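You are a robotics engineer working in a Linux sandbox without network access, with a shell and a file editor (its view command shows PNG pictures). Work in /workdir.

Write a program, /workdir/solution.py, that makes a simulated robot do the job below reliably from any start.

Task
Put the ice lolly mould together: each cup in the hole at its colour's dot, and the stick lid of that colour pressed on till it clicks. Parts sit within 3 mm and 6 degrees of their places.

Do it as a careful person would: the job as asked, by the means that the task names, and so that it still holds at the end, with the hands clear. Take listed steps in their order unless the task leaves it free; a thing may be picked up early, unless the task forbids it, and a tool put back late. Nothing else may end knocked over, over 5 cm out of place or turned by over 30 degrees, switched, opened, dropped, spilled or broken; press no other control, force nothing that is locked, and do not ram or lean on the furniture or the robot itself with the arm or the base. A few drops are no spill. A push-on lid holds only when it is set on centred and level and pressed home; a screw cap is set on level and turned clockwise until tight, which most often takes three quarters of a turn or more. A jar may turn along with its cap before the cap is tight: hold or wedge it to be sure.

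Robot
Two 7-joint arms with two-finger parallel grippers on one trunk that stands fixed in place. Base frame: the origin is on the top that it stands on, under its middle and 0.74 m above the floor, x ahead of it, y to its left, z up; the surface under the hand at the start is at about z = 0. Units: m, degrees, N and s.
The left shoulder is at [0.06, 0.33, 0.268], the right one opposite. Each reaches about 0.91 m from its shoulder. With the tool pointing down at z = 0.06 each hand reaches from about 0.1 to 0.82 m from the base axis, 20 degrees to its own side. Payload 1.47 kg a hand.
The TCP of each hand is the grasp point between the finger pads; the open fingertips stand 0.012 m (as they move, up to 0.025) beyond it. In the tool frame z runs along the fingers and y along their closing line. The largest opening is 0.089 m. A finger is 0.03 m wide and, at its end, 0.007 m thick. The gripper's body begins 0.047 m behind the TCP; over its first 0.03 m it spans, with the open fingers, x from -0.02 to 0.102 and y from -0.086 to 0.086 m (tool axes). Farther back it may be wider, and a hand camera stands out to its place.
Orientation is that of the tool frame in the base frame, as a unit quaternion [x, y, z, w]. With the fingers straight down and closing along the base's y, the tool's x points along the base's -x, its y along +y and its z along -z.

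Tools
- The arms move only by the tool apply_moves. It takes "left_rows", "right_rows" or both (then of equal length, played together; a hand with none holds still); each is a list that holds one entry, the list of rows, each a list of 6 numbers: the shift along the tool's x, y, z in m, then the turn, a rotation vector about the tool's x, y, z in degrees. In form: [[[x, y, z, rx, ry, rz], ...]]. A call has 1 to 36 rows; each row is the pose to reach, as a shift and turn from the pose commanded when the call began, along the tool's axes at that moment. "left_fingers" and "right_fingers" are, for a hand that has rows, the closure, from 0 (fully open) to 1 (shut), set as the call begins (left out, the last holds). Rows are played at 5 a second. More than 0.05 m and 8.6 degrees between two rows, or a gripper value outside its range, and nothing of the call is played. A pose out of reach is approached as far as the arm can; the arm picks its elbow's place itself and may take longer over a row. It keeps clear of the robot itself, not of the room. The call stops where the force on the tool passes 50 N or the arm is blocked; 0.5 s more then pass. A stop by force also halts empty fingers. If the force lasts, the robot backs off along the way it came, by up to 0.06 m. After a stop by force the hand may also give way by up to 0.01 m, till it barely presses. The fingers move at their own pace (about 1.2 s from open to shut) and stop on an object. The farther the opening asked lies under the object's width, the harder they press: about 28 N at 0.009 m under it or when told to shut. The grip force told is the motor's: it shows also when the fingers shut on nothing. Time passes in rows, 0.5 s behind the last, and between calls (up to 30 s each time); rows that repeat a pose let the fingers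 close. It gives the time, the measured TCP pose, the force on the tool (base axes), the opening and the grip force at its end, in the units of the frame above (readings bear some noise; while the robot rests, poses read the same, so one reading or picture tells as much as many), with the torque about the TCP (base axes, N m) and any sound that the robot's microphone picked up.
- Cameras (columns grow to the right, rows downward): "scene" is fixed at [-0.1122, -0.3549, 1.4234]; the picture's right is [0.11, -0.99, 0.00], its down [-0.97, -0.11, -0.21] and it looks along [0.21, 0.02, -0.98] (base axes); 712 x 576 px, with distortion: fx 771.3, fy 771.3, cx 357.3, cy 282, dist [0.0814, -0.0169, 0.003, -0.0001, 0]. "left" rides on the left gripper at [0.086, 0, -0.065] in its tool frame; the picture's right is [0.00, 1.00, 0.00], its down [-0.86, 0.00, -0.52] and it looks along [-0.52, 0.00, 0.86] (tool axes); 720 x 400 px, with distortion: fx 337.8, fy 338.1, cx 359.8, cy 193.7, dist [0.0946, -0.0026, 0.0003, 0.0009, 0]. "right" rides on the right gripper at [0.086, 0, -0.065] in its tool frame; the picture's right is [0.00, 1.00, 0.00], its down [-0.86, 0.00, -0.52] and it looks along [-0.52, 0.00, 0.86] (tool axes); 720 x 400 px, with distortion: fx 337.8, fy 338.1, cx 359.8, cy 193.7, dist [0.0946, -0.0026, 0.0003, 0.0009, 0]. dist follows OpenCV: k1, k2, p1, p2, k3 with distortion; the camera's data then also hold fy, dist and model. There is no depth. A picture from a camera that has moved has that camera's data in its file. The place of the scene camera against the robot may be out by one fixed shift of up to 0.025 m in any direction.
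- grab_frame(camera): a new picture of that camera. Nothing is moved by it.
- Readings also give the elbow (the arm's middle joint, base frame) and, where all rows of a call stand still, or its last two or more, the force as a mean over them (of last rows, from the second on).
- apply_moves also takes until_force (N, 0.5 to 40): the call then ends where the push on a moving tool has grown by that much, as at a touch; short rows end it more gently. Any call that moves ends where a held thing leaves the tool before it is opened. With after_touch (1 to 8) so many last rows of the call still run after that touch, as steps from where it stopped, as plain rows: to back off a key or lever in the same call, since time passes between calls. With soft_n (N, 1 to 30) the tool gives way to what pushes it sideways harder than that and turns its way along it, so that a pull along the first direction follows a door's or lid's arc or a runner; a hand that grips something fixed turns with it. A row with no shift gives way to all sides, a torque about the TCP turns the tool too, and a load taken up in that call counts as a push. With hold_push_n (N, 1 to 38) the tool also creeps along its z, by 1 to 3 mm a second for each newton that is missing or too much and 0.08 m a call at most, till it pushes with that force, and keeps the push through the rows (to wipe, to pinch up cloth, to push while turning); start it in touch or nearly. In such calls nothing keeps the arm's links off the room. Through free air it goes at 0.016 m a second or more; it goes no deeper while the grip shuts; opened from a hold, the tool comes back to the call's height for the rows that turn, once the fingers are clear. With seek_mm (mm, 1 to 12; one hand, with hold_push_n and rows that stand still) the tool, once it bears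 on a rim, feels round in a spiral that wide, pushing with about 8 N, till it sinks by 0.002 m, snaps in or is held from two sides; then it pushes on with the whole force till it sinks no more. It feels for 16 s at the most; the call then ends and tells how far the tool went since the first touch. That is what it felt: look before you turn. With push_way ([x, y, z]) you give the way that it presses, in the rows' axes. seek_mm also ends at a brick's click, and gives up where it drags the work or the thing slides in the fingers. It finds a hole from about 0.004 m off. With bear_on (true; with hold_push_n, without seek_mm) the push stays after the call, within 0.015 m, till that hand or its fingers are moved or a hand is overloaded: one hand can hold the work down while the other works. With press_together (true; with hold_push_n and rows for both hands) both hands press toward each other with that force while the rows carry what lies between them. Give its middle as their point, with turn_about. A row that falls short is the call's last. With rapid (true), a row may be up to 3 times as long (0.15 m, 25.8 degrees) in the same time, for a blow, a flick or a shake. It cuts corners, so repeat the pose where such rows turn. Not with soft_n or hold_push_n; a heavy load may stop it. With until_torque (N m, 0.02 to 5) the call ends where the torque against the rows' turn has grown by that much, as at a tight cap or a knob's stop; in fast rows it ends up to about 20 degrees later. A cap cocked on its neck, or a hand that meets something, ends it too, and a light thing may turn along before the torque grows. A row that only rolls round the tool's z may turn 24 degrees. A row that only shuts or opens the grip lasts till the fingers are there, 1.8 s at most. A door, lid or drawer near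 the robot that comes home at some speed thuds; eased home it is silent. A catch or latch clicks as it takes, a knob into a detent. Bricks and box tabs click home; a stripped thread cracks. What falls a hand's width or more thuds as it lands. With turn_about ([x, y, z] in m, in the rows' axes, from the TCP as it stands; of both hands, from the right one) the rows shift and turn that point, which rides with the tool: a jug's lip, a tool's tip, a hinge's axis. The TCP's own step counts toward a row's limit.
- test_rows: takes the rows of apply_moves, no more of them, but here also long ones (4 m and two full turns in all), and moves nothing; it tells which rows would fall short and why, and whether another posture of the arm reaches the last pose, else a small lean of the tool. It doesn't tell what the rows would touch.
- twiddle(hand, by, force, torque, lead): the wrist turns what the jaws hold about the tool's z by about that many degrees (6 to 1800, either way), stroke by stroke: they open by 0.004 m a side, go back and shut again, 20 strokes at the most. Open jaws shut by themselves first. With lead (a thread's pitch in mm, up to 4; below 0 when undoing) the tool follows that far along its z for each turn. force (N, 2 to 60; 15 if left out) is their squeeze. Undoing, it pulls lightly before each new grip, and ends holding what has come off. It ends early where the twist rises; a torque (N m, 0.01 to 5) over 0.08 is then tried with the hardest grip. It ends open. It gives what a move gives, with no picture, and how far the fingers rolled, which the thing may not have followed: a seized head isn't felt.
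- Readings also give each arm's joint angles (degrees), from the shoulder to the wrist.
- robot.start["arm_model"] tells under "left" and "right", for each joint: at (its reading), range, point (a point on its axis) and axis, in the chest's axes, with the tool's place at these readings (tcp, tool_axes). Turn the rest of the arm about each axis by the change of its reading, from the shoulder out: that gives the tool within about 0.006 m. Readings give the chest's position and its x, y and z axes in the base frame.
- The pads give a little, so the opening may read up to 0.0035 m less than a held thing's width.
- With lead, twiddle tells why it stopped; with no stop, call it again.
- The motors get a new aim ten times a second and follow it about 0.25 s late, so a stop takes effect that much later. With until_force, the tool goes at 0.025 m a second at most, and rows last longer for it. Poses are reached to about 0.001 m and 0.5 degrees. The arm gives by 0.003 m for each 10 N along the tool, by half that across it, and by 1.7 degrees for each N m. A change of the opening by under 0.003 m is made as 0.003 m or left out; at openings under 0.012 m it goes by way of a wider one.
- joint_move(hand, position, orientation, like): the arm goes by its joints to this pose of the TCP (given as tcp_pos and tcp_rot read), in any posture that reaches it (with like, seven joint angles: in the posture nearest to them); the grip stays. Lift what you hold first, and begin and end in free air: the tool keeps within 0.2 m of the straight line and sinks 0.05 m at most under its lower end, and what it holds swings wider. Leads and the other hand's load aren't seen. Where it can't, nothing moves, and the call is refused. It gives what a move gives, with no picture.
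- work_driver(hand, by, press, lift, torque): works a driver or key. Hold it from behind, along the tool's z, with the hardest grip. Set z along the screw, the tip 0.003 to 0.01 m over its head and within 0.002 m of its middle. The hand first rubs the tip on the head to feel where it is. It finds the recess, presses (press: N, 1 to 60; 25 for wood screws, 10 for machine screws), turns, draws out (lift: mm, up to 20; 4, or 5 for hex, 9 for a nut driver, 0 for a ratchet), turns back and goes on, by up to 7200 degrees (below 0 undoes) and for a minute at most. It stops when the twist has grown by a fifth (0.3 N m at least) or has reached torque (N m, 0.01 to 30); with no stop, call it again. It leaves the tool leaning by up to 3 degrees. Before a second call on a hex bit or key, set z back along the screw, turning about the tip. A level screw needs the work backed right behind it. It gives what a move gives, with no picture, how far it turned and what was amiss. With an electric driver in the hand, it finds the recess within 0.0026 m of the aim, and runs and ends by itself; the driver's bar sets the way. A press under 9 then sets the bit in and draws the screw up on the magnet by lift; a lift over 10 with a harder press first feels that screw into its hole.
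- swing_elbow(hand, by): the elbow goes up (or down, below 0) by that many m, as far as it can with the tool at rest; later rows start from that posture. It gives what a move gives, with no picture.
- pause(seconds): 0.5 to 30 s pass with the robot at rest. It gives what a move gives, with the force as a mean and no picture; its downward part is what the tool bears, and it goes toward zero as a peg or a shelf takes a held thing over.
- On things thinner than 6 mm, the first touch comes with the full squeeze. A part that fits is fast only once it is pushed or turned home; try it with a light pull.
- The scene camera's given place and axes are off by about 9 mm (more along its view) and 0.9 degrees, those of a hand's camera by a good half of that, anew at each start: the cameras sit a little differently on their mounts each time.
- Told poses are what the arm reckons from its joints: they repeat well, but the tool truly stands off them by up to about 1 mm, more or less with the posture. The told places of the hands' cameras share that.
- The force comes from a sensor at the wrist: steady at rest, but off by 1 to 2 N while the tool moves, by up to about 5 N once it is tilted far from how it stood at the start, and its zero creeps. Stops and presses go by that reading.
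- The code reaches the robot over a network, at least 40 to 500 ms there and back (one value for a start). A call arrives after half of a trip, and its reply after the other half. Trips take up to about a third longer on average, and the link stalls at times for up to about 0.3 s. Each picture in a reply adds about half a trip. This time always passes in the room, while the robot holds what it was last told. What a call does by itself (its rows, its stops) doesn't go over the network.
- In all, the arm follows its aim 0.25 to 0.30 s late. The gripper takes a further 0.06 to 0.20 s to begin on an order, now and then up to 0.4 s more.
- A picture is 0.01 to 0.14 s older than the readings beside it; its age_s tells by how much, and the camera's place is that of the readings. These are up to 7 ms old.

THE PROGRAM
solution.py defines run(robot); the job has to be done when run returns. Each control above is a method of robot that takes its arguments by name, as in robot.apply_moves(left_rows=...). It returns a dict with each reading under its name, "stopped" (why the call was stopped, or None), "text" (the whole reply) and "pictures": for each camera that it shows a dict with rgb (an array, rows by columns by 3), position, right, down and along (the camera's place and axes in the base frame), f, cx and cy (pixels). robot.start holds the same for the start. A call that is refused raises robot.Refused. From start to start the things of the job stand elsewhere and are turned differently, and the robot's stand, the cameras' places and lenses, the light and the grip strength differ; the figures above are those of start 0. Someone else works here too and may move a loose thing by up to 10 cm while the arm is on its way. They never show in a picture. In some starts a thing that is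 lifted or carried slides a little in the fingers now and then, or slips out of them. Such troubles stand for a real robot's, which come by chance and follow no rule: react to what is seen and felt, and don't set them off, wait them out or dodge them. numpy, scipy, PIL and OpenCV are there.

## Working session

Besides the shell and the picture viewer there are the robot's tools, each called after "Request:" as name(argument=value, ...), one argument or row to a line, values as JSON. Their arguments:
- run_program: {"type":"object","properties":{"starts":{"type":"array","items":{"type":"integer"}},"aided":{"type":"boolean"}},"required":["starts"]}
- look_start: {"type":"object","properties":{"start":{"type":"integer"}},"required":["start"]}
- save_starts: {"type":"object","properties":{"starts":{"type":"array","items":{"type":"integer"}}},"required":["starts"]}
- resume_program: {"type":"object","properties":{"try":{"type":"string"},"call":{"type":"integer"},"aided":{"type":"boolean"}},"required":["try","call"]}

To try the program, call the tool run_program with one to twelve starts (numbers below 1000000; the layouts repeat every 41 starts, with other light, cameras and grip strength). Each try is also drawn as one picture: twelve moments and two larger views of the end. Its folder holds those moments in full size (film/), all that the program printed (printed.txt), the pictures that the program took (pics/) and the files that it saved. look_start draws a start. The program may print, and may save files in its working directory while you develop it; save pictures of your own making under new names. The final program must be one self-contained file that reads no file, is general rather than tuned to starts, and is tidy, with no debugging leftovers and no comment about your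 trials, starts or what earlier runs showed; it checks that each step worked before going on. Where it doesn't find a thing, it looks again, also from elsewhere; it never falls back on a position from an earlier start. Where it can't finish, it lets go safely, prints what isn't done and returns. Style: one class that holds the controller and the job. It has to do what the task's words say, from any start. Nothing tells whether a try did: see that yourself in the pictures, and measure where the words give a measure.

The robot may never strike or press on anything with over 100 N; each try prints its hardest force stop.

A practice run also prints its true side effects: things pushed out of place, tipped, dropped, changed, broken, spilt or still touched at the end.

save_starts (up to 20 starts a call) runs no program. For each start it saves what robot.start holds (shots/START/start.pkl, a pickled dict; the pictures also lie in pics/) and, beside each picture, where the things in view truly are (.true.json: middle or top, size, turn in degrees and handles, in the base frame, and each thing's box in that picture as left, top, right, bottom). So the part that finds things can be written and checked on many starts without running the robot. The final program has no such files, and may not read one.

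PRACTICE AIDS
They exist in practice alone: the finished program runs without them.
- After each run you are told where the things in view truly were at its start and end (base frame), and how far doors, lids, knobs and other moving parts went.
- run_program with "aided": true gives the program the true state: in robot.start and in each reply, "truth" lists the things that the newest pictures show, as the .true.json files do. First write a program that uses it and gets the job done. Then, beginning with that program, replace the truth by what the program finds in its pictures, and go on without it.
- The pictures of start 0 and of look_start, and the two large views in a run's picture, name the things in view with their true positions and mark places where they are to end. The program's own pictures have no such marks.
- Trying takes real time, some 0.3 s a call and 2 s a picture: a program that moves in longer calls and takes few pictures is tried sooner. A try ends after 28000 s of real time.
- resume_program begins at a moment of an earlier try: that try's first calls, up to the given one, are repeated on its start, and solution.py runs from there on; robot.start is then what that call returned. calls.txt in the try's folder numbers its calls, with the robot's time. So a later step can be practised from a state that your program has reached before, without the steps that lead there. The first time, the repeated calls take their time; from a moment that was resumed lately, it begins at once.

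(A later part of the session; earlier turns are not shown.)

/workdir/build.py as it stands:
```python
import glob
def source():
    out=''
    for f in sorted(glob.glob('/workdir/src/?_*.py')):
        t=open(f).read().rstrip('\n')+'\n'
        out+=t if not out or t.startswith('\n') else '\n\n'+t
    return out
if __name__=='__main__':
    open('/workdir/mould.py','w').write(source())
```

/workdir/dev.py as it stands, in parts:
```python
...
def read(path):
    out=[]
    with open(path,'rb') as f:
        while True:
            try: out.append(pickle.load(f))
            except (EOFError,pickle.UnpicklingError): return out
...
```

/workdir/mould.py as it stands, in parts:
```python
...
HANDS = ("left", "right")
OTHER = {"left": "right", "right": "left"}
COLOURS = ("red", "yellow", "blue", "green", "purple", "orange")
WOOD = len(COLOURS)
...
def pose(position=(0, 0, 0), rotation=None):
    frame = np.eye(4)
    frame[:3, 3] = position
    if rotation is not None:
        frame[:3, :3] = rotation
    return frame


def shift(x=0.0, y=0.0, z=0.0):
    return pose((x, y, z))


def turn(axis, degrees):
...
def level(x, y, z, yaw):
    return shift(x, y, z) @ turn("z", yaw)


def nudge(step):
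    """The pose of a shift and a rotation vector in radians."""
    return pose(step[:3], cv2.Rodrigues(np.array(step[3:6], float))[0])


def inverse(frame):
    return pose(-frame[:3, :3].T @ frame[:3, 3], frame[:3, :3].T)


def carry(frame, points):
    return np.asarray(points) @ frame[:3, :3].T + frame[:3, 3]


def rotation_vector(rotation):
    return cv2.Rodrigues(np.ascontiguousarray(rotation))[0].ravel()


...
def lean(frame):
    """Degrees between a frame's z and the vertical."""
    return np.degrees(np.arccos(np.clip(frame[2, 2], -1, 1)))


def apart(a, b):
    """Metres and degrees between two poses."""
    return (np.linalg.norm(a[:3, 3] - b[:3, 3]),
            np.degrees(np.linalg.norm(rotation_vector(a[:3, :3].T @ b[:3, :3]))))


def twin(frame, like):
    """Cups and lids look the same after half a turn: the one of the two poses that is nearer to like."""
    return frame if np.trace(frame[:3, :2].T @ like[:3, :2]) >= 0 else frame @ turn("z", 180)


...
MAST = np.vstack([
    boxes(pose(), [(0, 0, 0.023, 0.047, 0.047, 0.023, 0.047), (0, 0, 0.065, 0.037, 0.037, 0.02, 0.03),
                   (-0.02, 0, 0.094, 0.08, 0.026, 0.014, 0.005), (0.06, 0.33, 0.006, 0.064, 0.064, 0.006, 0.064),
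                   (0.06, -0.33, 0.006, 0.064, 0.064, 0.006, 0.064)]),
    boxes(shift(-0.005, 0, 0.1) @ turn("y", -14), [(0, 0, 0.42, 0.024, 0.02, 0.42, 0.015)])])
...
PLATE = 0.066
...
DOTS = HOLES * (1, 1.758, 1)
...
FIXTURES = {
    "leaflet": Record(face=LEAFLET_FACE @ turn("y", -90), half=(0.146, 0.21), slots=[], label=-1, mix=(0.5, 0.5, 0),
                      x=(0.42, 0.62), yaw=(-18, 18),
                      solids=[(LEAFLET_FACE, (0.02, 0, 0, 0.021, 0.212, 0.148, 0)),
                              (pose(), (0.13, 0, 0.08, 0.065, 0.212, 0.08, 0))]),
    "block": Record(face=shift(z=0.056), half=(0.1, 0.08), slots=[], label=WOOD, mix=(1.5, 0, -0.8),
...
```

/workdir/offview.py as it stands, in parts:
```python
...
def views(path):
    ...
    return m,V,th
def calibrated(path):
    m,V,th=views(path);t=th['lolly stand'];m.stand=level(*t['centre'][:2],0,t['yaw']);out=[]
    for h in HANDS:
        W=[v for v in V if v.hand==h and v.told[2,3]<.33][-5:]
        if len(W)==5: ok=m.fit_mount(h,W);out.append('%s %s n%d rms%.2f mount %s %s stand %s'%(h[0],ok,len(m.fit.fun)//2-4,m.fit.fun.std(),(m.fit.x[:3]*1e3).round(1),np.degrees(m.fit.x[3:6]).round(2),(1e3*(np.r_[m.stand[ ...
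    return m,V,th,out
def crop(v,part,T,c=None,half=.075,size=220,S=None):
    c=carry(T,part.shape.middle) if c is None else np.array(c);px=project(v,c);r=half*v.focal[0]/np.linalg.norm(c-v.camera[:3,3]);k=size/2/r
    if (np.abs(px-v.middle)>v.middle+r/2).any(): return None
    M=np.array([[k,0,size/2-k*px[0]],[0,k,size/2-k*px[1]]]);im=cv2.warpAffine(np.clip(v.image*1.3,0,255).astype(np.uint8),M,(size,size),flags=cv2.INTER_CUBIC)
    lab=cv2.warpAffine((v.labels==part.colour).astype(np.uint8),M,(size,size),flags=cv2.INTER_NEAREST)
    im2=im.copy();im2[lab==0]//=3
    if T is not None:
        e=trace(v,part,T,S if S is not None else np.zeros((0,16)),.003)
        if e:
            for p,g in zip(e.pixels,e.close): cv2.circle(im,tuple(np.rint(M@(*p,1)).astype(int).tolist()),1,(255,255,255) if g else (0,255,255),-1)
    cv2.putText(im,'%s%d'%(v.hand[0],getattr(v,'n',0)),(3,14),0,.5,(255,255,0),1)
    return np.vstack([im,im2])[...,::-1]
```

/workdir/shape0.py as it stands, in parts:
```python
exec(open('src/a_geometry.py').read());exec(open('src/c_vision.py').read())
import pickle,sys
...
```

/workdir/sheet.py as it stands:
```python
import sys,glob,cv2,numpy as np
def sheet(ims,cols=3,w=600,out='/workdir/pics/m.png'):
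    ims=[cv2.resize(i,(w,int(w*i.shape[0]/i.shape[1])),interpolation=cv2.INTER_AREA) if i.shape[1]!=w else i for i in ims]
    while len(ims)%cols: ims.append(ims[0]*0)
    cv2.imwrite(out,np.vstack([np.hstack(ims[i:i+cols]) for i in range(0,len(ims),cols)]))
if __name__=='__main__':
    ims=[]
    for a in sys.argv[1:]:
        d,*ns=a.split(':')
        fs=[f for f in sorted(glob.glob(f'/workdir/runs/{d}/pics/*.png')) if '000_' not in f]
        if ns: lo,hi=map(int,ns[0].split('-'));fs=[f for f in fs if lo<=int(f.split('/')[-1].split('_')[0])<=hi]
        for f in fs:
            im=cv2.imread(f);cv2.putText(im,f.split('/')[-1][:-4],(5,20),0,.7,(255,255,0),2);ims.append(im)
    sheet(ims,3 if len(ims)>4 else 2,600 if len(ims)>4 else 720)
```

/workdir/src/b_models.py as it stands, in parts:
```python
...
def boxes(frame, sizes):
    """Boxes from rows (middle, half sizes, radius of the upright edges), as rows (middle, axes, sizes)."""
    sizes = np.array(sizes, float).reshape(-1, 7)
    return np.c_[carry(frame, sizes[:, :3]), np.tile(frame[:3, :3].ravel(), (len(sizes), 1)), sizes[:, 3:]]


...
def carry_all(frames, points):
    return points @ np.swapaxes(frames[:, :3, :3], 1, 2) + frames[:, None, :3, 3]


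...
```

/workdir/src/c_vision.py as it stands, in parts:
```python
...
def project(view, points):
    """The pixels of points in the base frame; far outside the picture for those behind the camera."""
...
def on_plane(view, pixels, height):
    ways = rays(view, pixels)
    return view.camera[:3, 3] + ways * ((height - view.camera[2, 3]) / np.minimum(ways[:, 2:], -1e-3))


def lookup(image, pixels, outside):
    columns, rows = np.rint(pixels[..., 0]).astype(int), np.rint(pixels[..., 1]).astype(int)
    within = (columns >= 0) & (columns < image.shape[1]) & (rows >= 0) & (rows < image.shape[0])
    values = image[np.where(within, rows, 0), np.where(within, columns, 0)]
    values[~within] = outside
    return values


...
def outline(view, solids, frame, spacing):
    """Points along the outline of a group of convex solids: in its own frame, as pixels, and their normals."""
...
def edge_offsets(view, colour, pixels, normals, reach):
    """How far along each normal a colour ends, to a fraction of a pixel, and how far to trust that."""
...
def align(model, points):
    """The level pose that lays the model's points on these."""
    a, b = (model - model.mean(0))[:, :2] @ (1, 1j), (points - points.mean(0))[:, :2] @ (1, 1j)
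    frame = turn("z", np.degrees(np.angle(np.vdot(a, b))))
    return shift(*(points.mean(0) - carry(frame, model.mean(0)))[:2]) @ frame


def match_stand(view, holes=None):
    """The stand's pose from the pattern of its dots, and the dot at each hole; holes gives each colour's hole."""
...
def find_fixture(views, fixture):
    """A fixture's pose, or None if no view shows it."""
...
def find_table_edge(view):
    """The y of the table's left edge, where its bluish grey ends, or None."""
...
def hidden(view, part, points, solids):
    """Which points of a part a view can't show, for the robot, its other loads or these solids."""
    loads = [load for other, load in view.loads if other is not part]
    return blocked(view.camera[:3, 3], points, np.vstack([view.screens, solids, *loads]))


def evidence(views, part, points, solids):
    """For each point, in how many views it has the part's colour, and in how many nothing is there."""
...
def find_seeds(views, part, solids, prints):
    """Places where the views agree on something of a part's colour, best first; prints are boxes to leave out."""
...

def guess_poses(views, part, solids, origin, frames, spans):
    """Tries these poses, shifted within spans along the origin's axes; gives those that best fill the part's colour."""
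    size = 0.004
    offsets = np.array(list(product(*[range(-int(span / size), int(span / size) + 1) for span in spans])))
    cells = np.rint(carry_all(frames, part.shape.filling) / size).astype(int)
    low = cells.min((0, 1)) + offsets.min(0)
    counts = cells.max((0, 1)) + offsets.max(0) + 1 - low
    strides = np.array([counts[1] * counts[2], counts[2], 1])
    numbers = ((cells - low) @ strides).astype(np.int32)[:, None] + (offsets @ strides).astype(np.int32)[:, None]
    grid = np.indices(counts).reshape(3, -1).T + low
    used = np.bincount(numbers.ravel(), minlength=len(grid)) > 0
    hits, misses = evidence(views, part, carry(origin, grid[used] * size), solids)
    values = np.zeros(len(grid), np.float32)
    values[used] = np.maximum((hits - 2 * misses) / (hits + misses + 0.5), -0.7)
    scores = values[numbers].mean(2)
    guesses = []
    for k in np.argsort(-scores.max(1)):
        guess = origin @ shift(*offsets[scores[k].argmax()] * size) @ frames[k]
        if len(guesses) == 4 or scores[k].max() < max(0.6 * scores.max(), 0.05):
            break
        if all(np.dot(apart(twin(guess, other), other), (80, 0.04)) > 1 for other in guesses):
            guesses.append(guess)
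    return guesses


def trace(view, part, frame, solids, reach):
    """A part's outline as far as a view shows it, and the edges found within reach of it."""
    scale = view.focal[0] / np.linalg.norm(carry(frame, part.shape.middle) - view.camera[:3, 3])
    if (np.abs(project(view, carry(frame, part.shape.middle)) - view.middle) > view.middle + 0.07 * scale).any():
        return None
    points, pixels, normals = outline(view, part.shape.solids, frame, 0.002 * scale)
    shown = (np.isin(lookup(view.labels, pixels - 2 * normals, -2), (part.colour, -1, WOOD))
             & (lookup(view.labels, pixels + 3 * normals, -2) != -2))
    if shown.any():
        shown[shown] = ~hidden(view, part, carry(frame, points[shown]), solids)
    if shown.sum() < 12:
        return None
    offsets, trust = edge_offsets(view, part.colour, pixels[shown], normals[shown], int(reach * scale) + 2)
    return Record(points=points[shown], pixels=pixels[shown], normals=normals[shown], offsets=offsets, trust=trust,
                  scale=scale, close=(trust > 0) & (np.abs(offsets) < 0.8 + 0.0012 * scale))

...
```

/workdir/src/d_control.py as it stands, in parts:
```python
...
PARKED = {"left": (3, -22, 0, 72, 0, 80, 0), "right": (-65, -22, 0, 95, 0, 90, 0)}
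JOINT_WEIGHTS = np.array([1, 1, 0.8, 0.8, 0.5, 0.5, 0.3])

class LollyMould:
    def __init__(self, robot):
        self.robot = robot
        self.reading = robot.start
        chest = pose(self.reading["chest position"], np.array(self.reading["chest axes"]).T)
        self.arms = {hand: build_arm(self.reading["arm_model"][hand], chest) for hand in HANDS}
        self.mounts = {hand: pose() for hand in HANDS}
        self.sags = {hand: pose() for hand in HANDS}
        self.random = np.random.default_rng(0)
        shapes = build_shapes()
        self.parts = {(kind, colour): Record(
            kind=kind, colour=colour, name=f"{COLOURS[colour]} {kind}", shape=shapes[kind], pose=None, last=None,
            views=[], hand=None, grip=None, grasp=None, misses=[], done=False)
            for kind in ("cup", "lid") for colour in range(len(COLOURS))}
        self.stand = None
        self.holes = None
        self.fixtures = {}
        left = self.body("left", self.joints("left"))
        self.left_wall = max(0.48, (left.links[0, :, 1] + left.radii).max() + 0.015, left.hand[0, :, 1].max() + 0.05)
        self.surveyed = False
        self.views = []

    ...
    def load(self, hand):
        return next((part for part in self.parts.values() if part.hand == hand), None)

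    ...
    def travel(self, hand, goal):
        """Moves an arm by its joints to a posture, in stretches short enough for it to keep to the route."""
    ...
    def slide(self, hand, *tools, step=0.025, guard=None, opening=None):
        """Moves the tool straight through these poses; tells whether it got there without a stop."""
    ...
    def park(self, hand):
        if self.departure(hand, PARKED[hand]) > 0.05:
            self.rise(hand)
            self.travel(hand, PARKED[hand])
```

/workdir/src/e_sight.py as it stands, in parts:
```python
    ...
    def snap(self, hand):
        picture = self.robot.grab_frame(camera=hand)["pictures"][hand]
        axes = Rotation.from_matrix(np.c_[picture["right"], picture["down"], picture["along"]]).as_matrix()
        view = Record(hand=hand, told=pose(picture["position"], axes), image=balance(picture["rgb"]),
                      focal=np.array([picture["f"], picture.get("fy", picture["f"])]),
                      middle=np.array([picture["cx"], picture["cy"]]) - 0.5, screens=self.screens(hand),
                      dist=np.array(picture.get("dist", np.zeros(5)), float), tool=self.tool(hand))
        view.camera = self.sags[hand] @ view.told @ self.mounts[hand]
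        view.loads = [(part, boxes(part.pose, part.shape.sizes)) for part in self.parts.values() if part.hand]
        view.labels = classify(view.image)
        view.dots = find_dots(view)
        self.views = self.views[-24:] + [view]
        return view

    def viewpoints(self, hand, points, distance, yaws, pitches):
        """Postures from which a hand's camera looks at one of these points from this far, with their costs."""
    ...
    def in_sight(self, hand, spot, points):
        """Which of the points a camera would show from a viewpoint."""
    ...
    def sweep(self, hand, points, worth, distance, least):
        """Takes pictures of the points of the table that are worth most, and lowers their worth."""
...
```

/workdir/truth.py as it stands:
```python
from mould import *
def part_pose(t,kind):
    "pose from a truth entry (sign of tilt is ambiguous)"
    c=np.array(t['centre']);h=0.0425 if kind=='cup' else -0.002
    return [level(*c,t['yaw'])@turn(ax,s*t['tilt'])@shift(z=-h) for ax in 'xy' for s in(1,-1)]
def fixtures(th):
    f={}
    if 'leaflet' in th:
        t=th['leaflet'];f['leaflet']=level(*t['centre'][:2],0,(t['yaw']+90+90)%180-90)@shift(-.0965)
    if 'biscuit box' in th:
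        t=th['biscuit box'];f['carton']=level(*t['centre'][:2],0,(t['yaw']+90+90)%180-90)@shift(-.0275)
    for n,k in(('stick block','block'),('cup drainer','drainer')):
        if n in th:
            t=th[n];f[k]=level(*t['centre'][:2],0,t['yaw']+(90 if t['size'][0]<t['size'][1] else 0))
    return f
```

```bash
cd /workdir; python - <<'E'
p='src/c_vision.py';s=open(p).read()
a=s.index("def guess_poses")
s=s[:a]+'''def guess_poses(views, part, solids, origin, frames, spans):
    """Tries these poses, shifted within spans along the origin's axes; gives those that best fill the part's colour."""
    size = 0.004
    offsets = np.array(list(product(*[range(-round(span / size), round(span / size) + 1) for span in spans])))
    cells = np.rint(carry_all(frames, part.shape.filling) / size).astype(int)
    low = cells.min((0, 1)) + offsets.min(0)
    counts = cells.max((0, 1)) + offsets.max(0) + 1 - low
    strides = np.array([counts[1] * counts[2], counts[2], 1])
    numbers = ((cells - low) @ strides).astype(np.int32)[:, None] + (offsets @ strides).astype(np.int32)[:, None]
    grid = np.indices(counts).reshape(3, -1).T + low
    used = np.bincount(numbers.ravel(), minlength=len(grid)) > 0
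    hits, misses = evidence(views, part, carry(origin, grid[used] * size), solids)
    values = np.zeros(len(grid), np.float32)
    values[used] = np.maximum((hits - 2 * misses) / (hits + misses + 0.5), -0.7)
    scores = values[numbers].mean(2)
    guesses = []
    for k in np.argsort(-scores.max(1)):
        guess = origin @ shift(*offsets[scores[k].argmax()] * size) @ frames[k]
        if len(guesses) == 6 or scores[k].max() < max(0.55 * scores.max(), 0.04):
            break
        if all(apart(twin(guess, other), other)[1] > 35 for other in guesses):
            guesses.append(guess)
    return guesses


def trace(view, part, frame, solids, reach, slip):
    """A part's outline, as far as a view that is out by slip shows it, and the edges found within reach of it."""
    middle = carry(frame, part.shape.middle)
    scale = view.focal[0] / np.linalg.norm(middle - view.camera[:3, 3])
    if (np.abs(project(view, middle) - view.middle) > view.middle + 0.07 * scale).any():
        return None
    points, pixels, normals = outline(view, part.shape.solids, frame, 0.002 * scale)
    shown = (np.isin(lookup(view.labels, pixels + slip - 2 * normals, -2), (part.colour, -1, WOOD))
             & (lookup(view.labels, pixels + slip + 3 * normals, -2) != -2))
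    if shown.any():
        shown[shown] = ~hidden(view, part, carry(frame, points[shown]), solids)
    if shown.sum() < 12:
        return None
    offsets, trust = edge_offsets(view, part.colour, pixels[shown] + slip, normals[shown], int(reach * scale) + 2)
    return Record(points=points[shown], pixels=pixels[shown], normals=normals[shown], scale=scale, trust=trust,
                  offsets=offsets + normals[shown] @ slip,
                  close=(trust > 0) & (np.abs(offsets) < 0.8 + 0.0008 * scale))


def fit_part(views, part, frame, solids, spreads, pivot=None, anchor=None):
    """Fits a part's outline to the views, of which the last counts most.

    The pose is expected near the anchor, within spreads (metres and degrees) along and about the pivot's axes.
    Gives the pose, how many points of its outline are in sight, and the share of them that lie on an edge.
    """
    anchor = frame if anchor is None else anchor
    pivot = shift(*carry(frame, part.shape.middle)) if pivot is None else pivot
    spreads = np.r_[spreads[:3], np.radians(spreads[3:])]
    probes = np.array([pivot @ nudge(step) @ inverse(pivot) for step in 1e-4 * np.eye(6)])
    slips = np.zeros((len(views), 3))
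    for reach in (0.007, 0.005, 0.003, 0.002, 0.0015, 0.0015):
        away = inverse(pivot) @ frame @ inverse(anchor) @ pivot
        matrix = np.diag(spreads ** -2.0)
        vector = -matrix @ np.r_[away[:3, 3], rotation_vector(away[:3, :3])]
        seen = []
        for k, view in enumerate(views):
            edges = trace(view, part, frame, solids, reach + 0.001, slips[k, :2])
            if edges:
                moved = project(view, carry_all(probes, carry(frame, edges.points))) - edges.pixels
                slope = (moved * edges.normals).sum(2).T / 1e-4
                # Each view may be out by a small shift, and its edges by a common bias.
                extra = np.c_[edges.normals, np.ones(len(slope))]
                play = 0.5 if view is views[-1] else 1.3 + 0.0005 * edges.scale
                noise = 0.3 + 0.0002 * edges.scale
                errors = (edges.offsets - extra @ slips[k]) / (noise + 0.3 * reach * edges.scale)
                weights = 0.3 * edges.trust / (noise * (1 + errors ** 2)) ** 2
                spare = np.linalg.solve(extra.T * weights @ extra + np.diag(np.array([play, play, 0.3]) ** -2.0),
                                        extra.T * weights)
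                matrix += slope.T * weights @ (slope - extra @ (spare @ slope))
                vector += slope.T * weights @ (edges.offsets - extra @ (spare @ edges.offsets))
                seen.append((k, edges, slope, spare))
        step = np.linalg.solve(matrix, vector)
        frame = pivot @ nudge(step) @ inverse(pivot) @ frame
        for k, edges, slope, spare in seen:
            slips[k] = spare @ (edges.offsets - slope @ step)
    close = np.concatenate([[]] + [edges.close for _, edges, _, _ in seen])
    return Record(pose=frame, count=len(close), share=close.sum() / (len(close) + 5), views=views,
                  doubt=np.sqrt(np.diag(np.linalg.inv(matrix))))


def merit(fit):
    return fit.count * (fit.share - 0.55)


def find_part(views, part, solids, prints):
    """The best fit of a part anywhere in the views, or None."""
    shape, fits = part.shape, []
    resting = np.array([level(0, 0, height, yaw) @ shift(*-carry(rest, shape.middle)[:2]) @ rest
                        for rest, height in product(shape.rests, (0.002, 0.008, 0.024, 0.056, PLATE))
                        for yaw in range(0, 360 if 1 < lean(rest) < 179 else 180, 15)])
    leaning = np.array([pose(rotation=axes) @ shift(*-shape.middle)
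                        for axes in Rotation.random(240, np.random.default_rng(0)).as_matrix()])
    seeds = find_seeds(views, part, solids, prints)[:6]
    for rests, seed in product((True, False), seeds):
        if fits and max(fits, key=merit).share > (0.85 if rests else 0.75) and merit(max(fits, key=merit)) > 20:
            break
        near = [view for view in views if evidence([view], part, seed[None], solids)[0][0]]
        near = sorted(near, key=lambda view: -np.linalg.norm(view.camera[:3, 3] - seed))[-5:]
        if rests:
            frames = resting[np.abs(carry_all(resting, shape.middle[None])[:, 0, 2] - seed[2]) < 0.05]
            guesses = guess_poses(near, part, solids, shift(*seed[:2]), frames, (0.032, 0.032, 0))
        else:
            guesses = guess_poses(near, part, solids, shift(*seed), leaning, (0.012, 0.012, 0.012))
        fits += [fit_part(near, part, guess, solids, (0.01, 0.01, 0.004 if rests else 0.01, 12, 12, 20))
                 for guess in guesses]
    best = max(fits, key=merit, default=None)
    return best if best and merit(best) > 8 and best.share > 0.62 else None
'''
open(p,'w').write(s)

p='src/e_sight.py';s=open(p).read()
s=s.replace("""        self.views = self.views[-24:] + [view]
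""","""        self.views = self.views[-39:] + [view]
        for part in self.parts.values():
            if part.pose is None:
                part.views = part.views[-39:] + [view]
""")
a=s.index("    def calibrate")
s=s[:a]+'''    # ------------------------------------------------------------ the survey

    def survey(self):
        """Finds the stand and the fixtures and calibrates the cameras."""
        for hand in HANDS:
            self.slide(hand, shift(z=max(0.36 - self.tool(hand)[2, 3], 0)) @ self.tool(hand), step=0.04)
        for hand, y in (("right", -0.45), ("right", -0.1), ("left", 0.05), ("left", 0.33)):
            self.park(OTHER[hand])
            spots = self.viewpoints(hand, [(0.42, y, 0)], 0.66, (165, 180, 195), (38,))
            if spots:
                self.travel(hand, min(spots, key=lambda spot: spot.cost).posture)
                self.snap(hand)
        self.place_fixtures(["leaflet"], self.views)
        self.left_wall = max(self.left_wall, (find_table_edge(self.views[-1]) or 0) + 0.08)
        for distance in (0.41, 0.3):
            for _ in self.scan(self.table_worth(), distance, 12):
                pass
            frame, dots = max((match_stand(view) for view in self.views), key=lambda match: len(match[1]))
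            if len(dots) >= 4:
                self.stand = frame
                break
        else:
            raise RuntimeError("the stand was not found")
        for hand in HANDS[::-1]:
            if not any(self.calibrate(hand, distance) for distance in (0.24, 0.28, 0.21)):
                raise RuntimeError(f"the {hand} camera could not be calibrated")
        self.place_fixtures(FIXTURES, [view for view in self.views if view.camera[2, 3] > 0.35])

    def table_worth(self):
        return np.where(TABLE[:, 0] < 0.1, 0.3, 1) * (TABLE[:, 1] < self.left_wall - 0.06)

    def scan(self, worth, distance, least):
        """Takes pictures of the table where it is worth it, with each hand on its own side."""
        for hand in HANDS:
            own = TABLE[:, 1] * self.arms[hand].side > -0.1
            left = worth * own
            yield from self.sweep(hand, TABLE, left, distance, least)
            worth[own] = left[own]

    def place_fixtures(self, names, views):
        for name in names:
            frame = find_fixture(views, FIXTURES[name])
            if frame is not None:
                self.fixtures[name] = frame

    def calibrate(self, hand, distance):
        """Looks at the stand's dots from several sides; tells whether that shows how the camera sits on its hand."""
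        self.park(OTHER[hand])
        dots = carry(self.stand, DOTS)
        aims = dots.mean(0) + 0.1 * np.array([(0, 0, 0), (1, 0, 0), (-1, 0, 0), (0, 1, 0), (0, -1, 0)])
        spots = [spot for spot in self.viewpoints(hand, aims, distance, range(-180, 180, 30), (28, 0))
                 if self.in_sight(hand, spot, dots).sum() >= 5]
        traits = np.array([[*carry(inverse(spot.tool), dots.mean(0)) / 0.1, *spot.tool[:3, 0], *spot.tool[:3, 2] * 2]
                           for spot in spots])
        costs, gaps, used = np.array([spot.cost for spot in spots]), np.full(len(spots), 3.0), []
        while len(used) < min(6, len(spots)):
            used.append(int(np.argmax(gaps - 0.5 * costs)))
            gaps = np.minimum(gaps, np.linalg.norm(traits - traits[used[-1]], axis=1))
        for k in sorted(set(used), key=lambda k: spots[k].posture[6]):
            self.travel(hand, spots[k].posture)
            self.snap(hand)
        return self.fit_mount(hand, [view for view in self.views if view.hand == hand])

    def fit_mount(self, hand, views):
        """Fits a camera's place on its hand, the height of that hand and the stand's pose to the dots in the views."""
        sightings = []
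        for view in views[::-1]:
            frame, dots = match_stand(view, self.holes)
            if len(dots) >= 4 and not sightings:
                self.stand = frame
            if len(dots) >= 3 and np.all(np.less(apart(twin(frame, self.stand), self.stand), (0.025, 4))):
                turned = twin(frame, self.stand) is not frame
                sightings += [(view, len(DOTS) - 1 - hole if turned else hole, dot) for hole, dot in dots.items()]
        votes = np.zeros((len(COLOURS), len(DOTS)))
        for _, hole, dot in sightings:
            votes[dot.colour, hole] += 1
        holes = linear_sum_assignment(-votes)[1]
        sightings = [(view, hole, dot) for view, hole, dot in sightings if dot.whole and holes[dot.colour] == hole]
        if len(sightings) < 18 or (votes.max(1) > 0).sum() < len(COLOURS) - 1:
            return False

        def misfit(values):
            cameras = {id(view): Record(**{**vars(view), "camera": view.told @ nudge(values[:6])}) for view in views}
            dots = carry(self.stand @ level(*values[6:]), DOTS)
            return np.concatenate([project(cameras[id(view)], dots[hole]) - dot.pixel for view, hole, dot in sightings]
                                  + [0.25 * values[:9] / (0.006, 0.006, 0.008, 0.01, 0.01, 0.01, 1, 1, 0.0015)])

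        fit = least_squares(misfit, np.zeros(10), x_scale=[0.01] * 9 + [1], loss="cauchy", f_scale=0.7)
        self.fit = fit
        if np.median(np.abs(fit.fun)) > 0.5:
            return False
        self.stand = shift(z=-fit.x[8]) @ self.stand @ level(*fit.x[6:])
        self.holes, self.mounts[hand], self.sags[hand] = holes, nudge(fit.x[:6]), shift(z=-fit.x[8])
        for view in self.views:
            view.camera = self.sags[view.hand] @ view.told @ self.mounts[view.hand]
        return True

    # ------------------------------------------------------------ keeping track of the parts

    def covers(self, part):
        """Boxes for the things that can hide a part."""
        solids = self.solids(part)
        return solids[solids[:, 12:15].max(1) < 0.45]

    def lose(self, part, views=()):
        part.last, part.views = part.pose, list(views)
        part.pose, part.hand, part.done = None, None, False

    def missing(self):
        return [part for part in self.parts.values() if part.pose is None]

    def locate(self, part):
        """Looks for a part in the pictures taken since it went missing."""
        prints = np.vstack([MAST + np.r_[np.zeros(12), 0.008, 0.008, 0.008, 0]] + [
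            boxes(frame @ offset, size) for name, frame in self.fixtures.items() if name in ("leaflet", "carton")
            for offset, size in FIXTURES[name].solids])
        fit = find_part(part.views, part, self.covers(part), prints)
        if fit:
            part.pose, part.views = fit.pose, fit.views

    def search(self):
        """Looks for the missing parts: in the pictures there are, then round where they were, then everywhere."""
        for part in self.missing():
            self.locate(part)
        for distance, radius in ((0.3, 0.17), (0.38, 2), (0.27, 2)):
            wanted = [part for part in self.missing() if part.searches < 2]
            gaps = [np.zeros(len(TABLE)) + 1 if part.last is None else
                    np.linalg.norm((TABLE - part.last[:3, 3])[:, :2], axis=1) for part in wanted]
            for _ in self.scan(self.table_worth() * (np.min(gaps, axis=0) < radius), distance, 3) if wanted else ():
                for part in wanted:
                    if part.pose is None:
                        self.locate(part)
                if all(part.pose is not None for part in wanted):
                    break
        for part in self.missing():
            part.searches += 1

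    def track_stand(self, view):
        """Follows the stand by its dots; tells whether the view shows where it is."""
        frame, dots = match_stand(view, self.holes)
        whole = [hole for hole, dot in dots.items() if dot.whole]
        if len(whole) < 2 or np.linalg.norm(view.camera[:3, 3] - frame[:3, 3]) > 0.45:
            return False
        frame = align(DOTS[whole], on_plane(view, [dots[hole].pixel for hole in whole], PLATE))
        if np.any(np.greater(apart(frame, self.stand), (0.005, 3))):
            if len(dots) < 3:
                return False
            for part in self.parts.values():
                if part.done:
                    part.pose, part.views = frame @ inverse(self.stand) @ part.pose, []
        self.stand = frame
        return True

    def track(self, part, view, closely):
        """Checks that a part is still where it was, and if closely, measures it; tells whether the view shows it."""
        covers = self.covers(part)
        hits, misses = np.sum(evidence([view], part, carry(part.pose, part.shape.filling), covers), axis=1)
        if misses > max(40, 3 * hits):
            self.lose(part, [view])
        elif closely:
            fit = fit_part([view], part, part.pose, covers, (0.004, 0.004, 0.002, 3, 3, 6))
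            if fit.count < 30:
                return False
            if fit.share < 0.55:
                self.lose(part, [view])
            else:
                still = np.all(np.less(apart(fit.pose, part.pose), (0.005, 6)))
                part.views = part.views[-3:] + [view] if still else [view]
                part.pose = fit_part(part.views, part, fit.pose, covers, (0.004, 0.004, 0.002, 4, 4, 8)).pose
        return part.pose is not None

    def track_load(self, part, views):
        """Measures how a part sits in the fingers; raises if it isn't there."""
        tool, covers = self.tool(part.hand), self.covers(part)
        fit = fit_part(views, part, part.pose, covers, GRIP_PLAY, tool, tool @ part.taken)
        slid = apart(inverse(fit.pose) @ tool, inverse(part.taken))
        if fit.share < 0.75 or np.any(np.greater(slid, (0.003, 4))):
            frames = np.array([turn("y", angle) @ part.taken for angle in range(-90, 91, 10)])
            guesses = [fit.pose] + guess_poses(views, part, covers, tool, frames, (0.028, 0, 0.028))
            fit = max((fit_part(views, part, guess, covers, np.multiply(GRIP_PLAY, 2), tool) for guess in guesses),
                      key=merit)
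            if fit.share < 0.55:
                self.lose(part, views)
                raise RuntimeError(f"the {part.name} is not in the hand")
            part.taken = inverse(tool) @ fit.pose
        part.pose, part.grip = fit.pose, inverse(tool) @ fit.pose

    def look(self, hand, point=None):
        """Takes a picture and brings all it shows up to date, closely what is near the point.

        Gives the view, with the parts near the point that it shows and whether it shows the stand.
        """
        view = self.snap(hand)
        view.shows, view.stand = [], self.track_stand(view)
        if self.load(hand):
            self.track_load(self.load(hand), [view])
        for part in self.parts.values():
            if part.pose is not None and not part.hand:
                closely = point is not None and np.linalg.norm((carry(part.pose, part.shape.middle) - point)[:2]) < 0.1
                if self.track(part, view, closely and not part.done) and closely:
                    view.shows.append(part.name)
        for part in self.missing():
            if part.searches < 2:
                self.locate(part)
        return view
'''
open(p,'w').write(s)
p='src/d_control.py';s=open(p).read()
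s=s.replace("""JOINT_WEIGHTS = np""","""TABLE = np.array(list(product(np.arange(-0.04, 0.63, 0.04), np.arange(-0.8, 0.8, 0.04), [0.03])))
GRIP_PLAY = (0.003, 0.0006, 0.0015, 1.5, 3, 1.5)    # how far a part may sit off its grasp, in the tool's axes
JOINT_WEIGHTS = np""").replace("""views=[], hand=None, grip=None, grasp=None, misses=[], done=False)""","""views=[], hand=None, grasp=None, taken=None, grip=None, misses=[], searches=0, failures=0, done=False)""").replace("        self.surveyed = False\n","")
open(p,'w').write(s)
p='offview.py';s=open(p).read()
s=s.replace("W=[v for v in V if v.hand==h and v.told[2,3]<.33][-5:]","W=[v for v in V if v.hand==h]").replace("if len(W)==5:","if 1:").replace("np.zeros((0,16)),.003)","np.zeros((0,16)),.003,np.zeros(2))")
open(p,'w').write(s)
E
python build.py
cat > offparts.py <<'E'
import sys,time
from offview import *
if __name__=='__main__':
  for d in sys.argv[1:]:
    m,V,th,out=calibrated('runs/'+d);m.fixtures=fixtures(th);t0=time.time();E=[];line=[]
    for (k,c),p in m.parts.items():
        t=th.get(COLOURS[c]+(' lolly cup' if k=='cup' else ' stick lid'));t1=time.time()
        m.locate(p);t1=time.time()-t1
        if p.pose is None or not t: line.append('%s NONE %s'%(p.name,t and t['centre']));continue
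        f=fit_part(p.views,p,p.pose,m.covers(p),(.01,.01,.004,12,12,20))
        e=(carry(p.pose,(0,0,.0425 if k=='cup' else -.002))-t['centre'])*1e3;E.append([*e,lean(p.pose)-t['tilt'],f.share])
        if np.linalg.norm(e)>3.5 or abs(E[-1][3])>3 or f.share<.8 or t1>3: line.append('%s e%s tilt %.0f/%d n%d %.2f t%.0f'%(p.name,e.round(1),lean(p.pose),t['tilt'],f.count,f.share,t1))
    print(d,[o.split(' mount')[0] for o in out],'%.0fs'%(time.time()-t0),'mean',np.mean(E,0).round(2),'sd',np.std(E,0).round(2));print('   ','; '.join(line),flush=True)
E
(python offparts.py 012_start{1,2,8,11} 011_start0 & python offparts.py 012_start{20,27,29,31} 011_start17; wait)
```

```text
012_start20 ['l True n38 rms0.14', 'r True n48 rms0.17'] 9s mean [-0.11  0.22 -1.04  0.09  0.94] sd [0.35 0.6  1.07 0.39 0.04]
    purple cup e[ 0.7  1.  -3.4] tilt 0/0 n509 0.95 t1
012_start1 ['l True n25 rms0.16', 'r True n58 rms0.20'] 9s mean [-0.64 -0.68 -1.26  0.49  0.92] sd [0.7  0.81 1.17 0.82 0.07]
    purple cup e[-1.5 -0.4 -2.3] tilt 2/0 n422 0.75 t1
012_start27 ['l True n45 rms0.17', 'r True n48 rms0.16'] 11s mean [-0.6   0.26 -0.57  0.21  0.96] sd [0.57 0.55 0.51 0.42 0.03]
    yellow cup NONE [0.18, 0.082, 0.043]
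012_start2 ['l True n40 rms0.12', 'r True n49 rms0.37'] 11s mean [ 0.36  0.14 -0.65  0.26  0.92] sd [0.77 0.91 0.59 0.48 0.08]
    purple cup e[-0.4  1.6 -0.6] tilt 0/0 n277 0.72 t2
012_start8 ['l True n39 rms0.21', 'r False n39 rms0.21'] 10s mean [-0.49  1.43 -0.39  0.44  0.91] sd [0.81 0.97 1.59 0.4  0.05]
    purple cup e[-1.6 -0.3 -4.7] tilt 0/0 n568 0.89 t0; blue lid e[1.1 3.5 1.3] tilt 108/108 n633 0.98 t1
012_start29 ['l True n41 rms0.22', 'r True n45 rms0.24'] 11s mean [-0.31 -0.37 -0.83  0.28  0.95] sd [0.47 0.55 0.66 0.53 0.02]
    yellow cup NONE [0.26, 0.411, 0.015]
012_start11 ['l True n33 rms0.13', 'r True n33 rms0.12'] 9s mean [-0.27 -0.58 -0.72  0.58  0.94] sd [0.63 0.66 1.62 0.64 0.06]
    green cup e[-0.9 -1.5  4.1] tilt 2/0 n241 0.95 t1; yellow lid e[ 0.1 -0.7 -0.9] tilt 114/114 n645 0.77 t1
012_start31 ['l True n49 rms0.11', 'r True n37 rms0.19'] 9s mean [ 0.73 -0.43 -0.59  0.52  0.95] sd [0.71 0.5  0.83 0.64 0.05]
    purple lid e[ 2.7 -1.4 -2.3] tilt 108/108 n853 0.93 t1
011_start0 ['l True n30 rms0.18', 'r True n40 rms0.15'] 10s mean [ 0.09 -0.3  -0.6   0.33  0.91] sd [0.69 0.74 0.88 0.58 0.05]
    green lid NONE [0.022, -0.482, 0.02]
011_start17 ['l True n29 rms0.18', 'r True n39 rms0.19'] 9s mean [ 0.53 -0.75 -0.59 -0.07  0.91] sd [0.59 0.58 1.12 1.66 0.09]
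    yellow lid e[ 1.6 -0.4  1.7] tilt 1/0 n232 0.69 t2; purple lid e[ 1.2 -0.1  0.4] tilt 5/10 n420 0.91 t0
```

```bash
cd /workdir; cat > /tmp/show.py <<'E'
import sys;sys.path.insert(0,'/workdir')
from offparts import *
from sheet import sheet
import mould
ims=[];F=[];ff=mould.fit_part
def spy(*a,**k): F.append(ff(*a,**k));return F[-1]
mould.fit_part=spy
for a in sys.argv[1:]:
    d,col,k=a.split(':');m,V,th,out=calibrated('runs/'+d);m.fixtures=fixtures(th);p=m.parts[k,COLOURS.index(col)];F.clear()
    t=th[col+(' lolly cup' if k=='cup' else ' stick lid')];S=m.covers(p);print('seeds',np.round(find_seeds(V,p,S,MAST),3).tolist()[:8]);m.locate(p);fits=sorted(F,key=lambda f:-merit(f))
    fits=[f for f in fits if np.linalg.norm(f.pose[:3,3]-t['centre'])<.08]
    print(a,t['centre'],t['tilt'],[(f.pose[:3,3].round(3).tolist(),round(lean(f.pose)),f.count,round(float(f.share),2),[v.n for v in f.views]) for f in fits[:4]])
    cs=[crop(v,p,fits[0].pose if fits else None,t['centre'],size=160,S=S) for v in sorted(V,key=lambda v:np.linalg.norm(v.camera[:3,3]-t['centre']))];cs=[c for c in cs if c is not None][:10]
    ims+=cs+[cs[0]*0]*(10-len(cs))
sheet(ims,10,160)
E
python /tmp/show.py 012_start27:yellow:cup 012_start29:yellow:cup 011_start0:green:lid 012_start8:purple:cup
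```

```text
seeds [[0.187, 0.065, 0.032], [0.422, -0.495, 0.032], [0.597, -0.096, 0.098], [0.59, -0.232, 0.086], [0.257, -0.27, 0.014]]
012_start27:yellow:cup [0.18, 0.082, 0.043] 0 [([0.179, 0.083, -0.001], 1, 519, 0.59, [31, 36, 58, 62, 38]), ([0.178, 0.084, 0.001], 2, 535, 0.4, [31, 36, 58, 62, 38]), ([0.178, 0.084, 0.087], 178, 525, 0.33, [31, 36, 58, 62, 38]), ([0.163, 0.142, 0.021], 82, 527, 0.27, [31, 36, 58, 62, 38])]
seeds [[0.572, -0.075, 0.086], [0.335, -0.291, 0.056], [0.279, 0.373, 0.014], [0.348, -0.164, 0.02], [0.567, 0.067, 0.098]]
012_start29:yellow:cup [0.26, 0.411, 0.015] 82 [([0.269, 0.363, 0.01], 81, 426, 0.57, [32, 19, 60, 27, 21]), ([0.291, 0.378, 0.06], 144, 403, 0.36, [32, 19, 60, 27, 21]), ([0.241, 0.4, -0.019], 36, 402, 0.33, [32, 19, 60, 27, 21]), ([0.278, 0.36, 0.023], 90, 424, 0.34, [32, 19, 60, 27, 21])]
seeds [[0.494, -0.386, 0.05], [0.516, -0.241, 0.062], [0.369, -0.066, 0.038], [0.018, -0.487, 0.014], [0.062, -0.484, 0.038], [0.523, -0.129, 0.05]]
011_start0:green:lid [0.022, -0.482, 0.02] 108 [([0.036, -0.48, 0.027], 117, 498, 0.53, [7, 10, 44]), ([0.018, -0.484, 0.014], 107, 482, 0.51, [7, 10, 44]), ([0.023, -0.483, 0.016], 107, 715, 0.5, [14, 7, 10, 33, 44]), ([0.04, -0.498, 0.024], 70, 285, 0.34, [7, 10, 44])]
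seeds [[0.542, -0.249, 0.05], [0.379, 0.192, 0.038], [0.454, -0.5, 0.05], [0.539, -0.415, 0.044], [0.557, -0.125, 0.08]]
012_start8:purple:cup [0.384, 0.2, 0.043] 0 [([0.382, 0.2, -0.004], 0, 567, 0.9, [14, 17, 24, 20, 22]), ([0.387, 0.2, 0.088], 177, 558, 0.63, [14, 17, 24, 20, 22]), ([0.382, 0.202, -0.003], 1, 570, 0.53, [14, 17, 24, 20, 22]), ([0.383, 0.198, 0.09], 178, 580, 0.43, [14, 17, 24, 20, 22])]
```

View /workdir/pics/m.png

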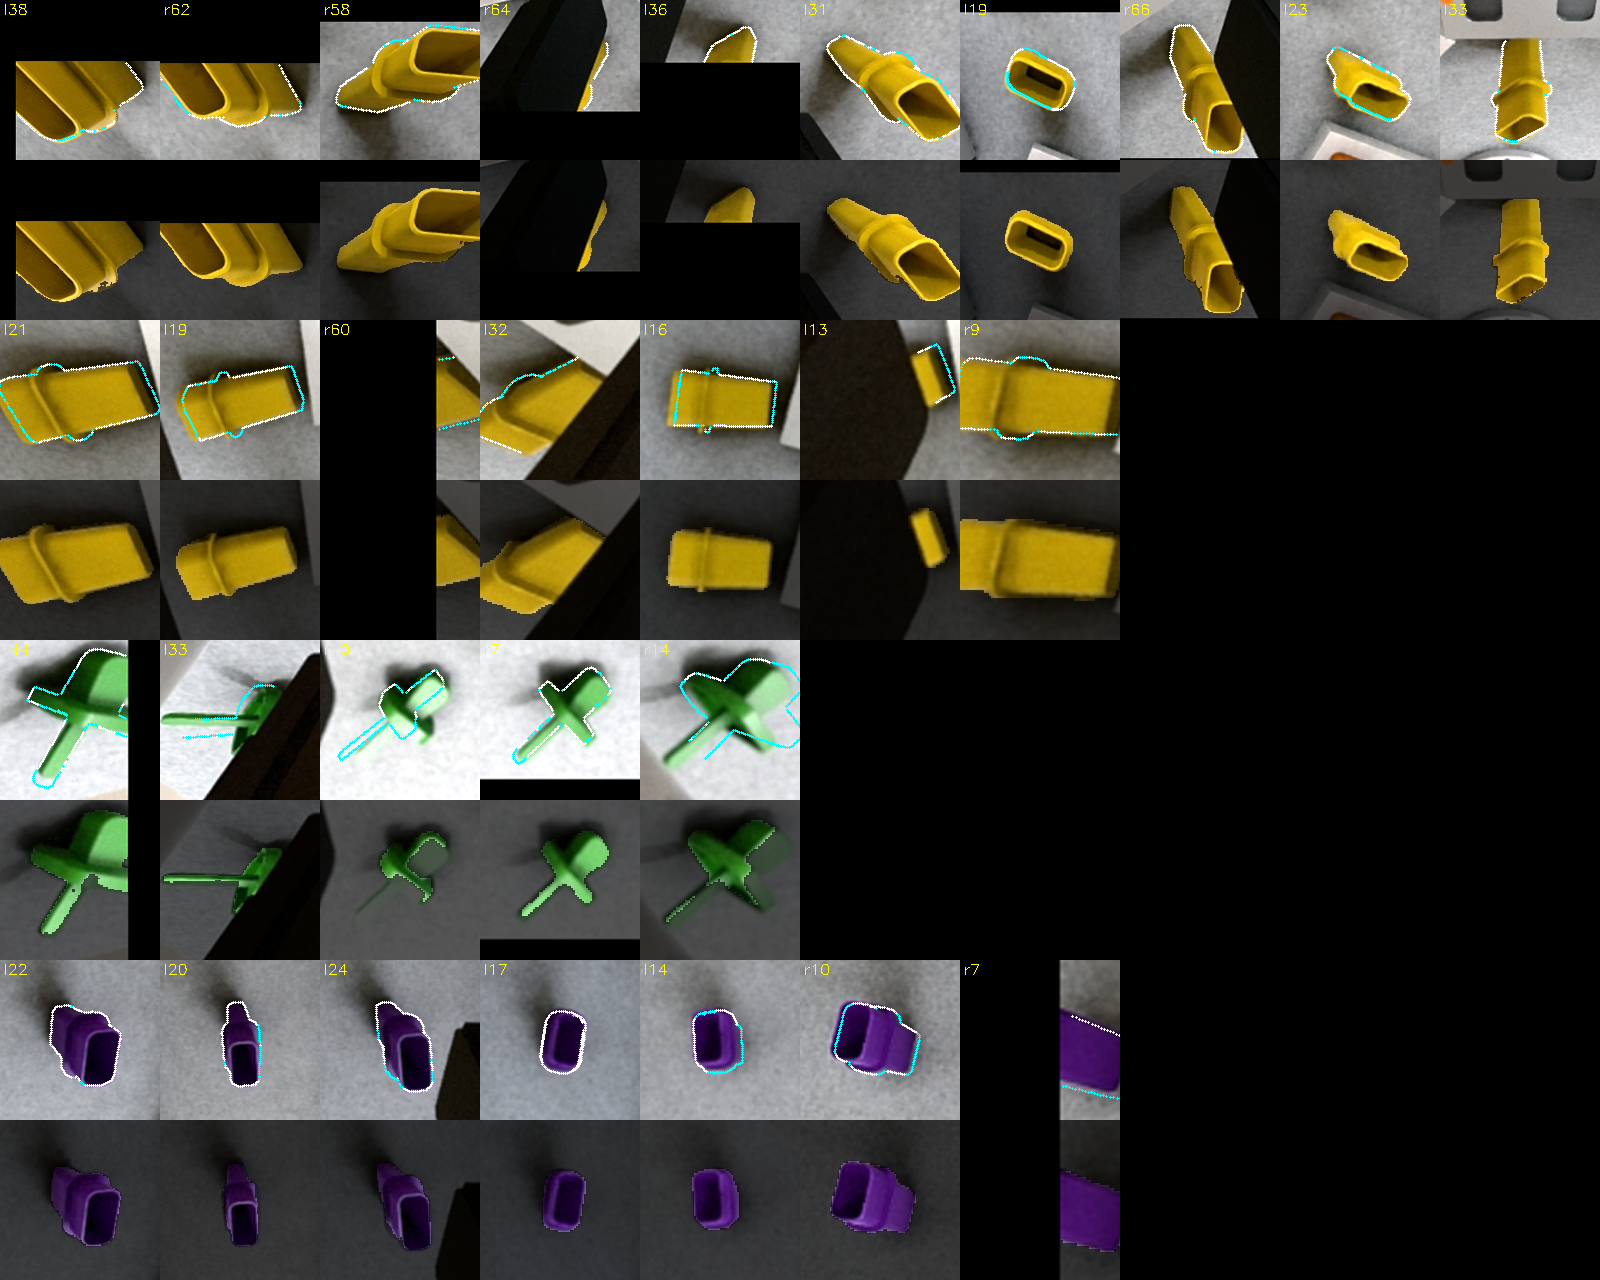

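```bash
cd /workdir; cat > /tmp/bias.py <<'E'
import sys;sys.path.insert(0,'/workdir')
from offparts import *
for d in sys.argv[1:]:
    m,V,th,out=calibrated('runs/'+d);m.fixtures=fixtures(th);B={};W={}
    for (k,c),p in m.parts.items():
        t=th.get(COLOURS[c]+(' lolly cup' if k=='cup' else ' stick lid'));m.locate(p)
        if p.pose is None:
            if t['tilt']>2: continue
            p.pose=part_pose(t,k)[0]
        S=m.covers(p)
        for v in V:
            e=trace(v,p,p.pose,S,.004,np.zeros(2))
            if e and e.trust.sum()>60:
                J=np.c_[e.normals,np.ones(len(e.normals))];x=np.zeros(3)
                for _ in range(6):
                    w=e.trust/(1+(e.offsets-J@x)**2);x=np.linalg.solve(J.T*w@J+np.diag([.1,.1,.1]),J.T*w@e.offsets)
                B.setdefault(COLOURS[c],[]).append((x[2],np.median(np.abs(e.offsets-J@x)[e.trust>0]),(e.trust>0).mean()))
            P=carry(p.pose,p.shape.filling);px=project(v,P);ok=(lookup(v.labels,px,-2)>-2)
            if ok.sum()>100 and v.camera[2,3]<.5:
                ok&=~hidden(v,p,P,S)
                if ok.sum()>100:
                    l=lookup(v.labels,px,-2)[ok]
                    if (l==c).mean()<.75:
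                        hsv=lookup(cv2.cvtColor(v.image,cv2.COLOR_RGB2HSV),px[ok][l!=c],0);print('   ',p.name,v.n,'hit %.2f'%(l==c).mean(),np.bincount(l+1),'hsv',np.median(hsv,0).round(2))
    print(d,' '.join('%s %.2f±%.2f r%.2f f%.2f|'%(c,*np.mean(b,0)[:1],np.std(b,0)[0],*np.mean(b,0)[1:]) for c,b in B.items()))
E
(python /tmp/bias.py 012_start{27,29,1} & python /tmp/bias.py 011_start0 012_start{2,11}; wait)
```

```text
    yellow lid 7 hit 0.60 [28  0 90  0  0 26  0  6] hsv [277.75   0.39 127.42]
011_start0 red -0.21±0.18 r0.24 f0.98| yellow -0.50±0.12 r0.20 f0.97| blue -0.14±0.28 r0.24 f0.98| green -0.25±0.09 r0.24 f1.00| purple -0.42±0.15 r0.57 f0.89| orange -0.12±0.51 r0.25 f1.00|
    yellow lid 26 hit 0.15 [ 13   0  21 108] hsv [213.56   0.91 113.97]
    yellow lid 55 hit 0.18 [20  0 25 97] hsv [213.59   0.92  88.46]
    green lid 24 hit 0.52 [72  0  0  0 78] hsv [120.93   0.19 138.76]
    green lid 26 hit 0.75 [ 38   0   0   0 112] hsv [126.59   0.25 133.22]
    green lid 55 hit 0.64 [54  0  0  0 96] hsv [126.57   0.23 130.13]
012_start2 red -0.17±0.20 r0.22 f0.98| yellow -0.22±0.40 r0.25 f0.97| blue -0.20±0.13 r0.18 f1.00| green -0.02±0.25 r0.21 f0.94| purple -0.38±0.25 r0.26 f0.97| orange 0.10±0.25 r0.17 f0.99|
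012_start11 red -0.18±0.25 r0.24 f0.99| yellow -0.07±0.21 r0.35 f0.94| blue -0.06±0.12 r0.17 f1.00| green -0.38±0.18 r0.28 f0.97| purple -0.16±0.15 r0.23 f0.98| orange 0.08±0.22 r0.20 f1.00|
012_start27 red -0.07±0.12 r0.19 f0.99| yellow -0.14±0.15 r0.20 f0.99| blue -0.07±0.14 r0.17 f0.98| green -0.20±0.23 r0.21 f0.97| purple -0.17±0.12 r0.18 f0.98| orange 0.04±0.16 r0.16 f1.00|
    green lid 34 hit 0.58 [63  0  0  0 87] hsv [117.33   0.25 160.  ]
012_start29 red -0.09±0.20 r0.21 f0.99| blue 0.11±0.19 r0.24 f1.00| green -0.13±0.18 r0.28 f0.96| purple -0.35±0.13 r0.21 f1.00| orange -0.01±0.21 r0.23 f0.98| yellow -0.09±0.16 r0.32 f0.99|
    blue lid 39 hit 0.68 [46  0  0 99] hsv [224.52   0.27 192.26]
012_start1 red -0.07±0.32 r0.21 f0.99| yellow -0.41±0.36 r0.25 f0.95| blue -0.13±0.19 r0.22 f0.97| green -0.31±0.25 r0.24 f0.98| purple -0.21±0.33 r0.20 f0.96| orange 0.01±0.22 r0.24 f0.99|
```

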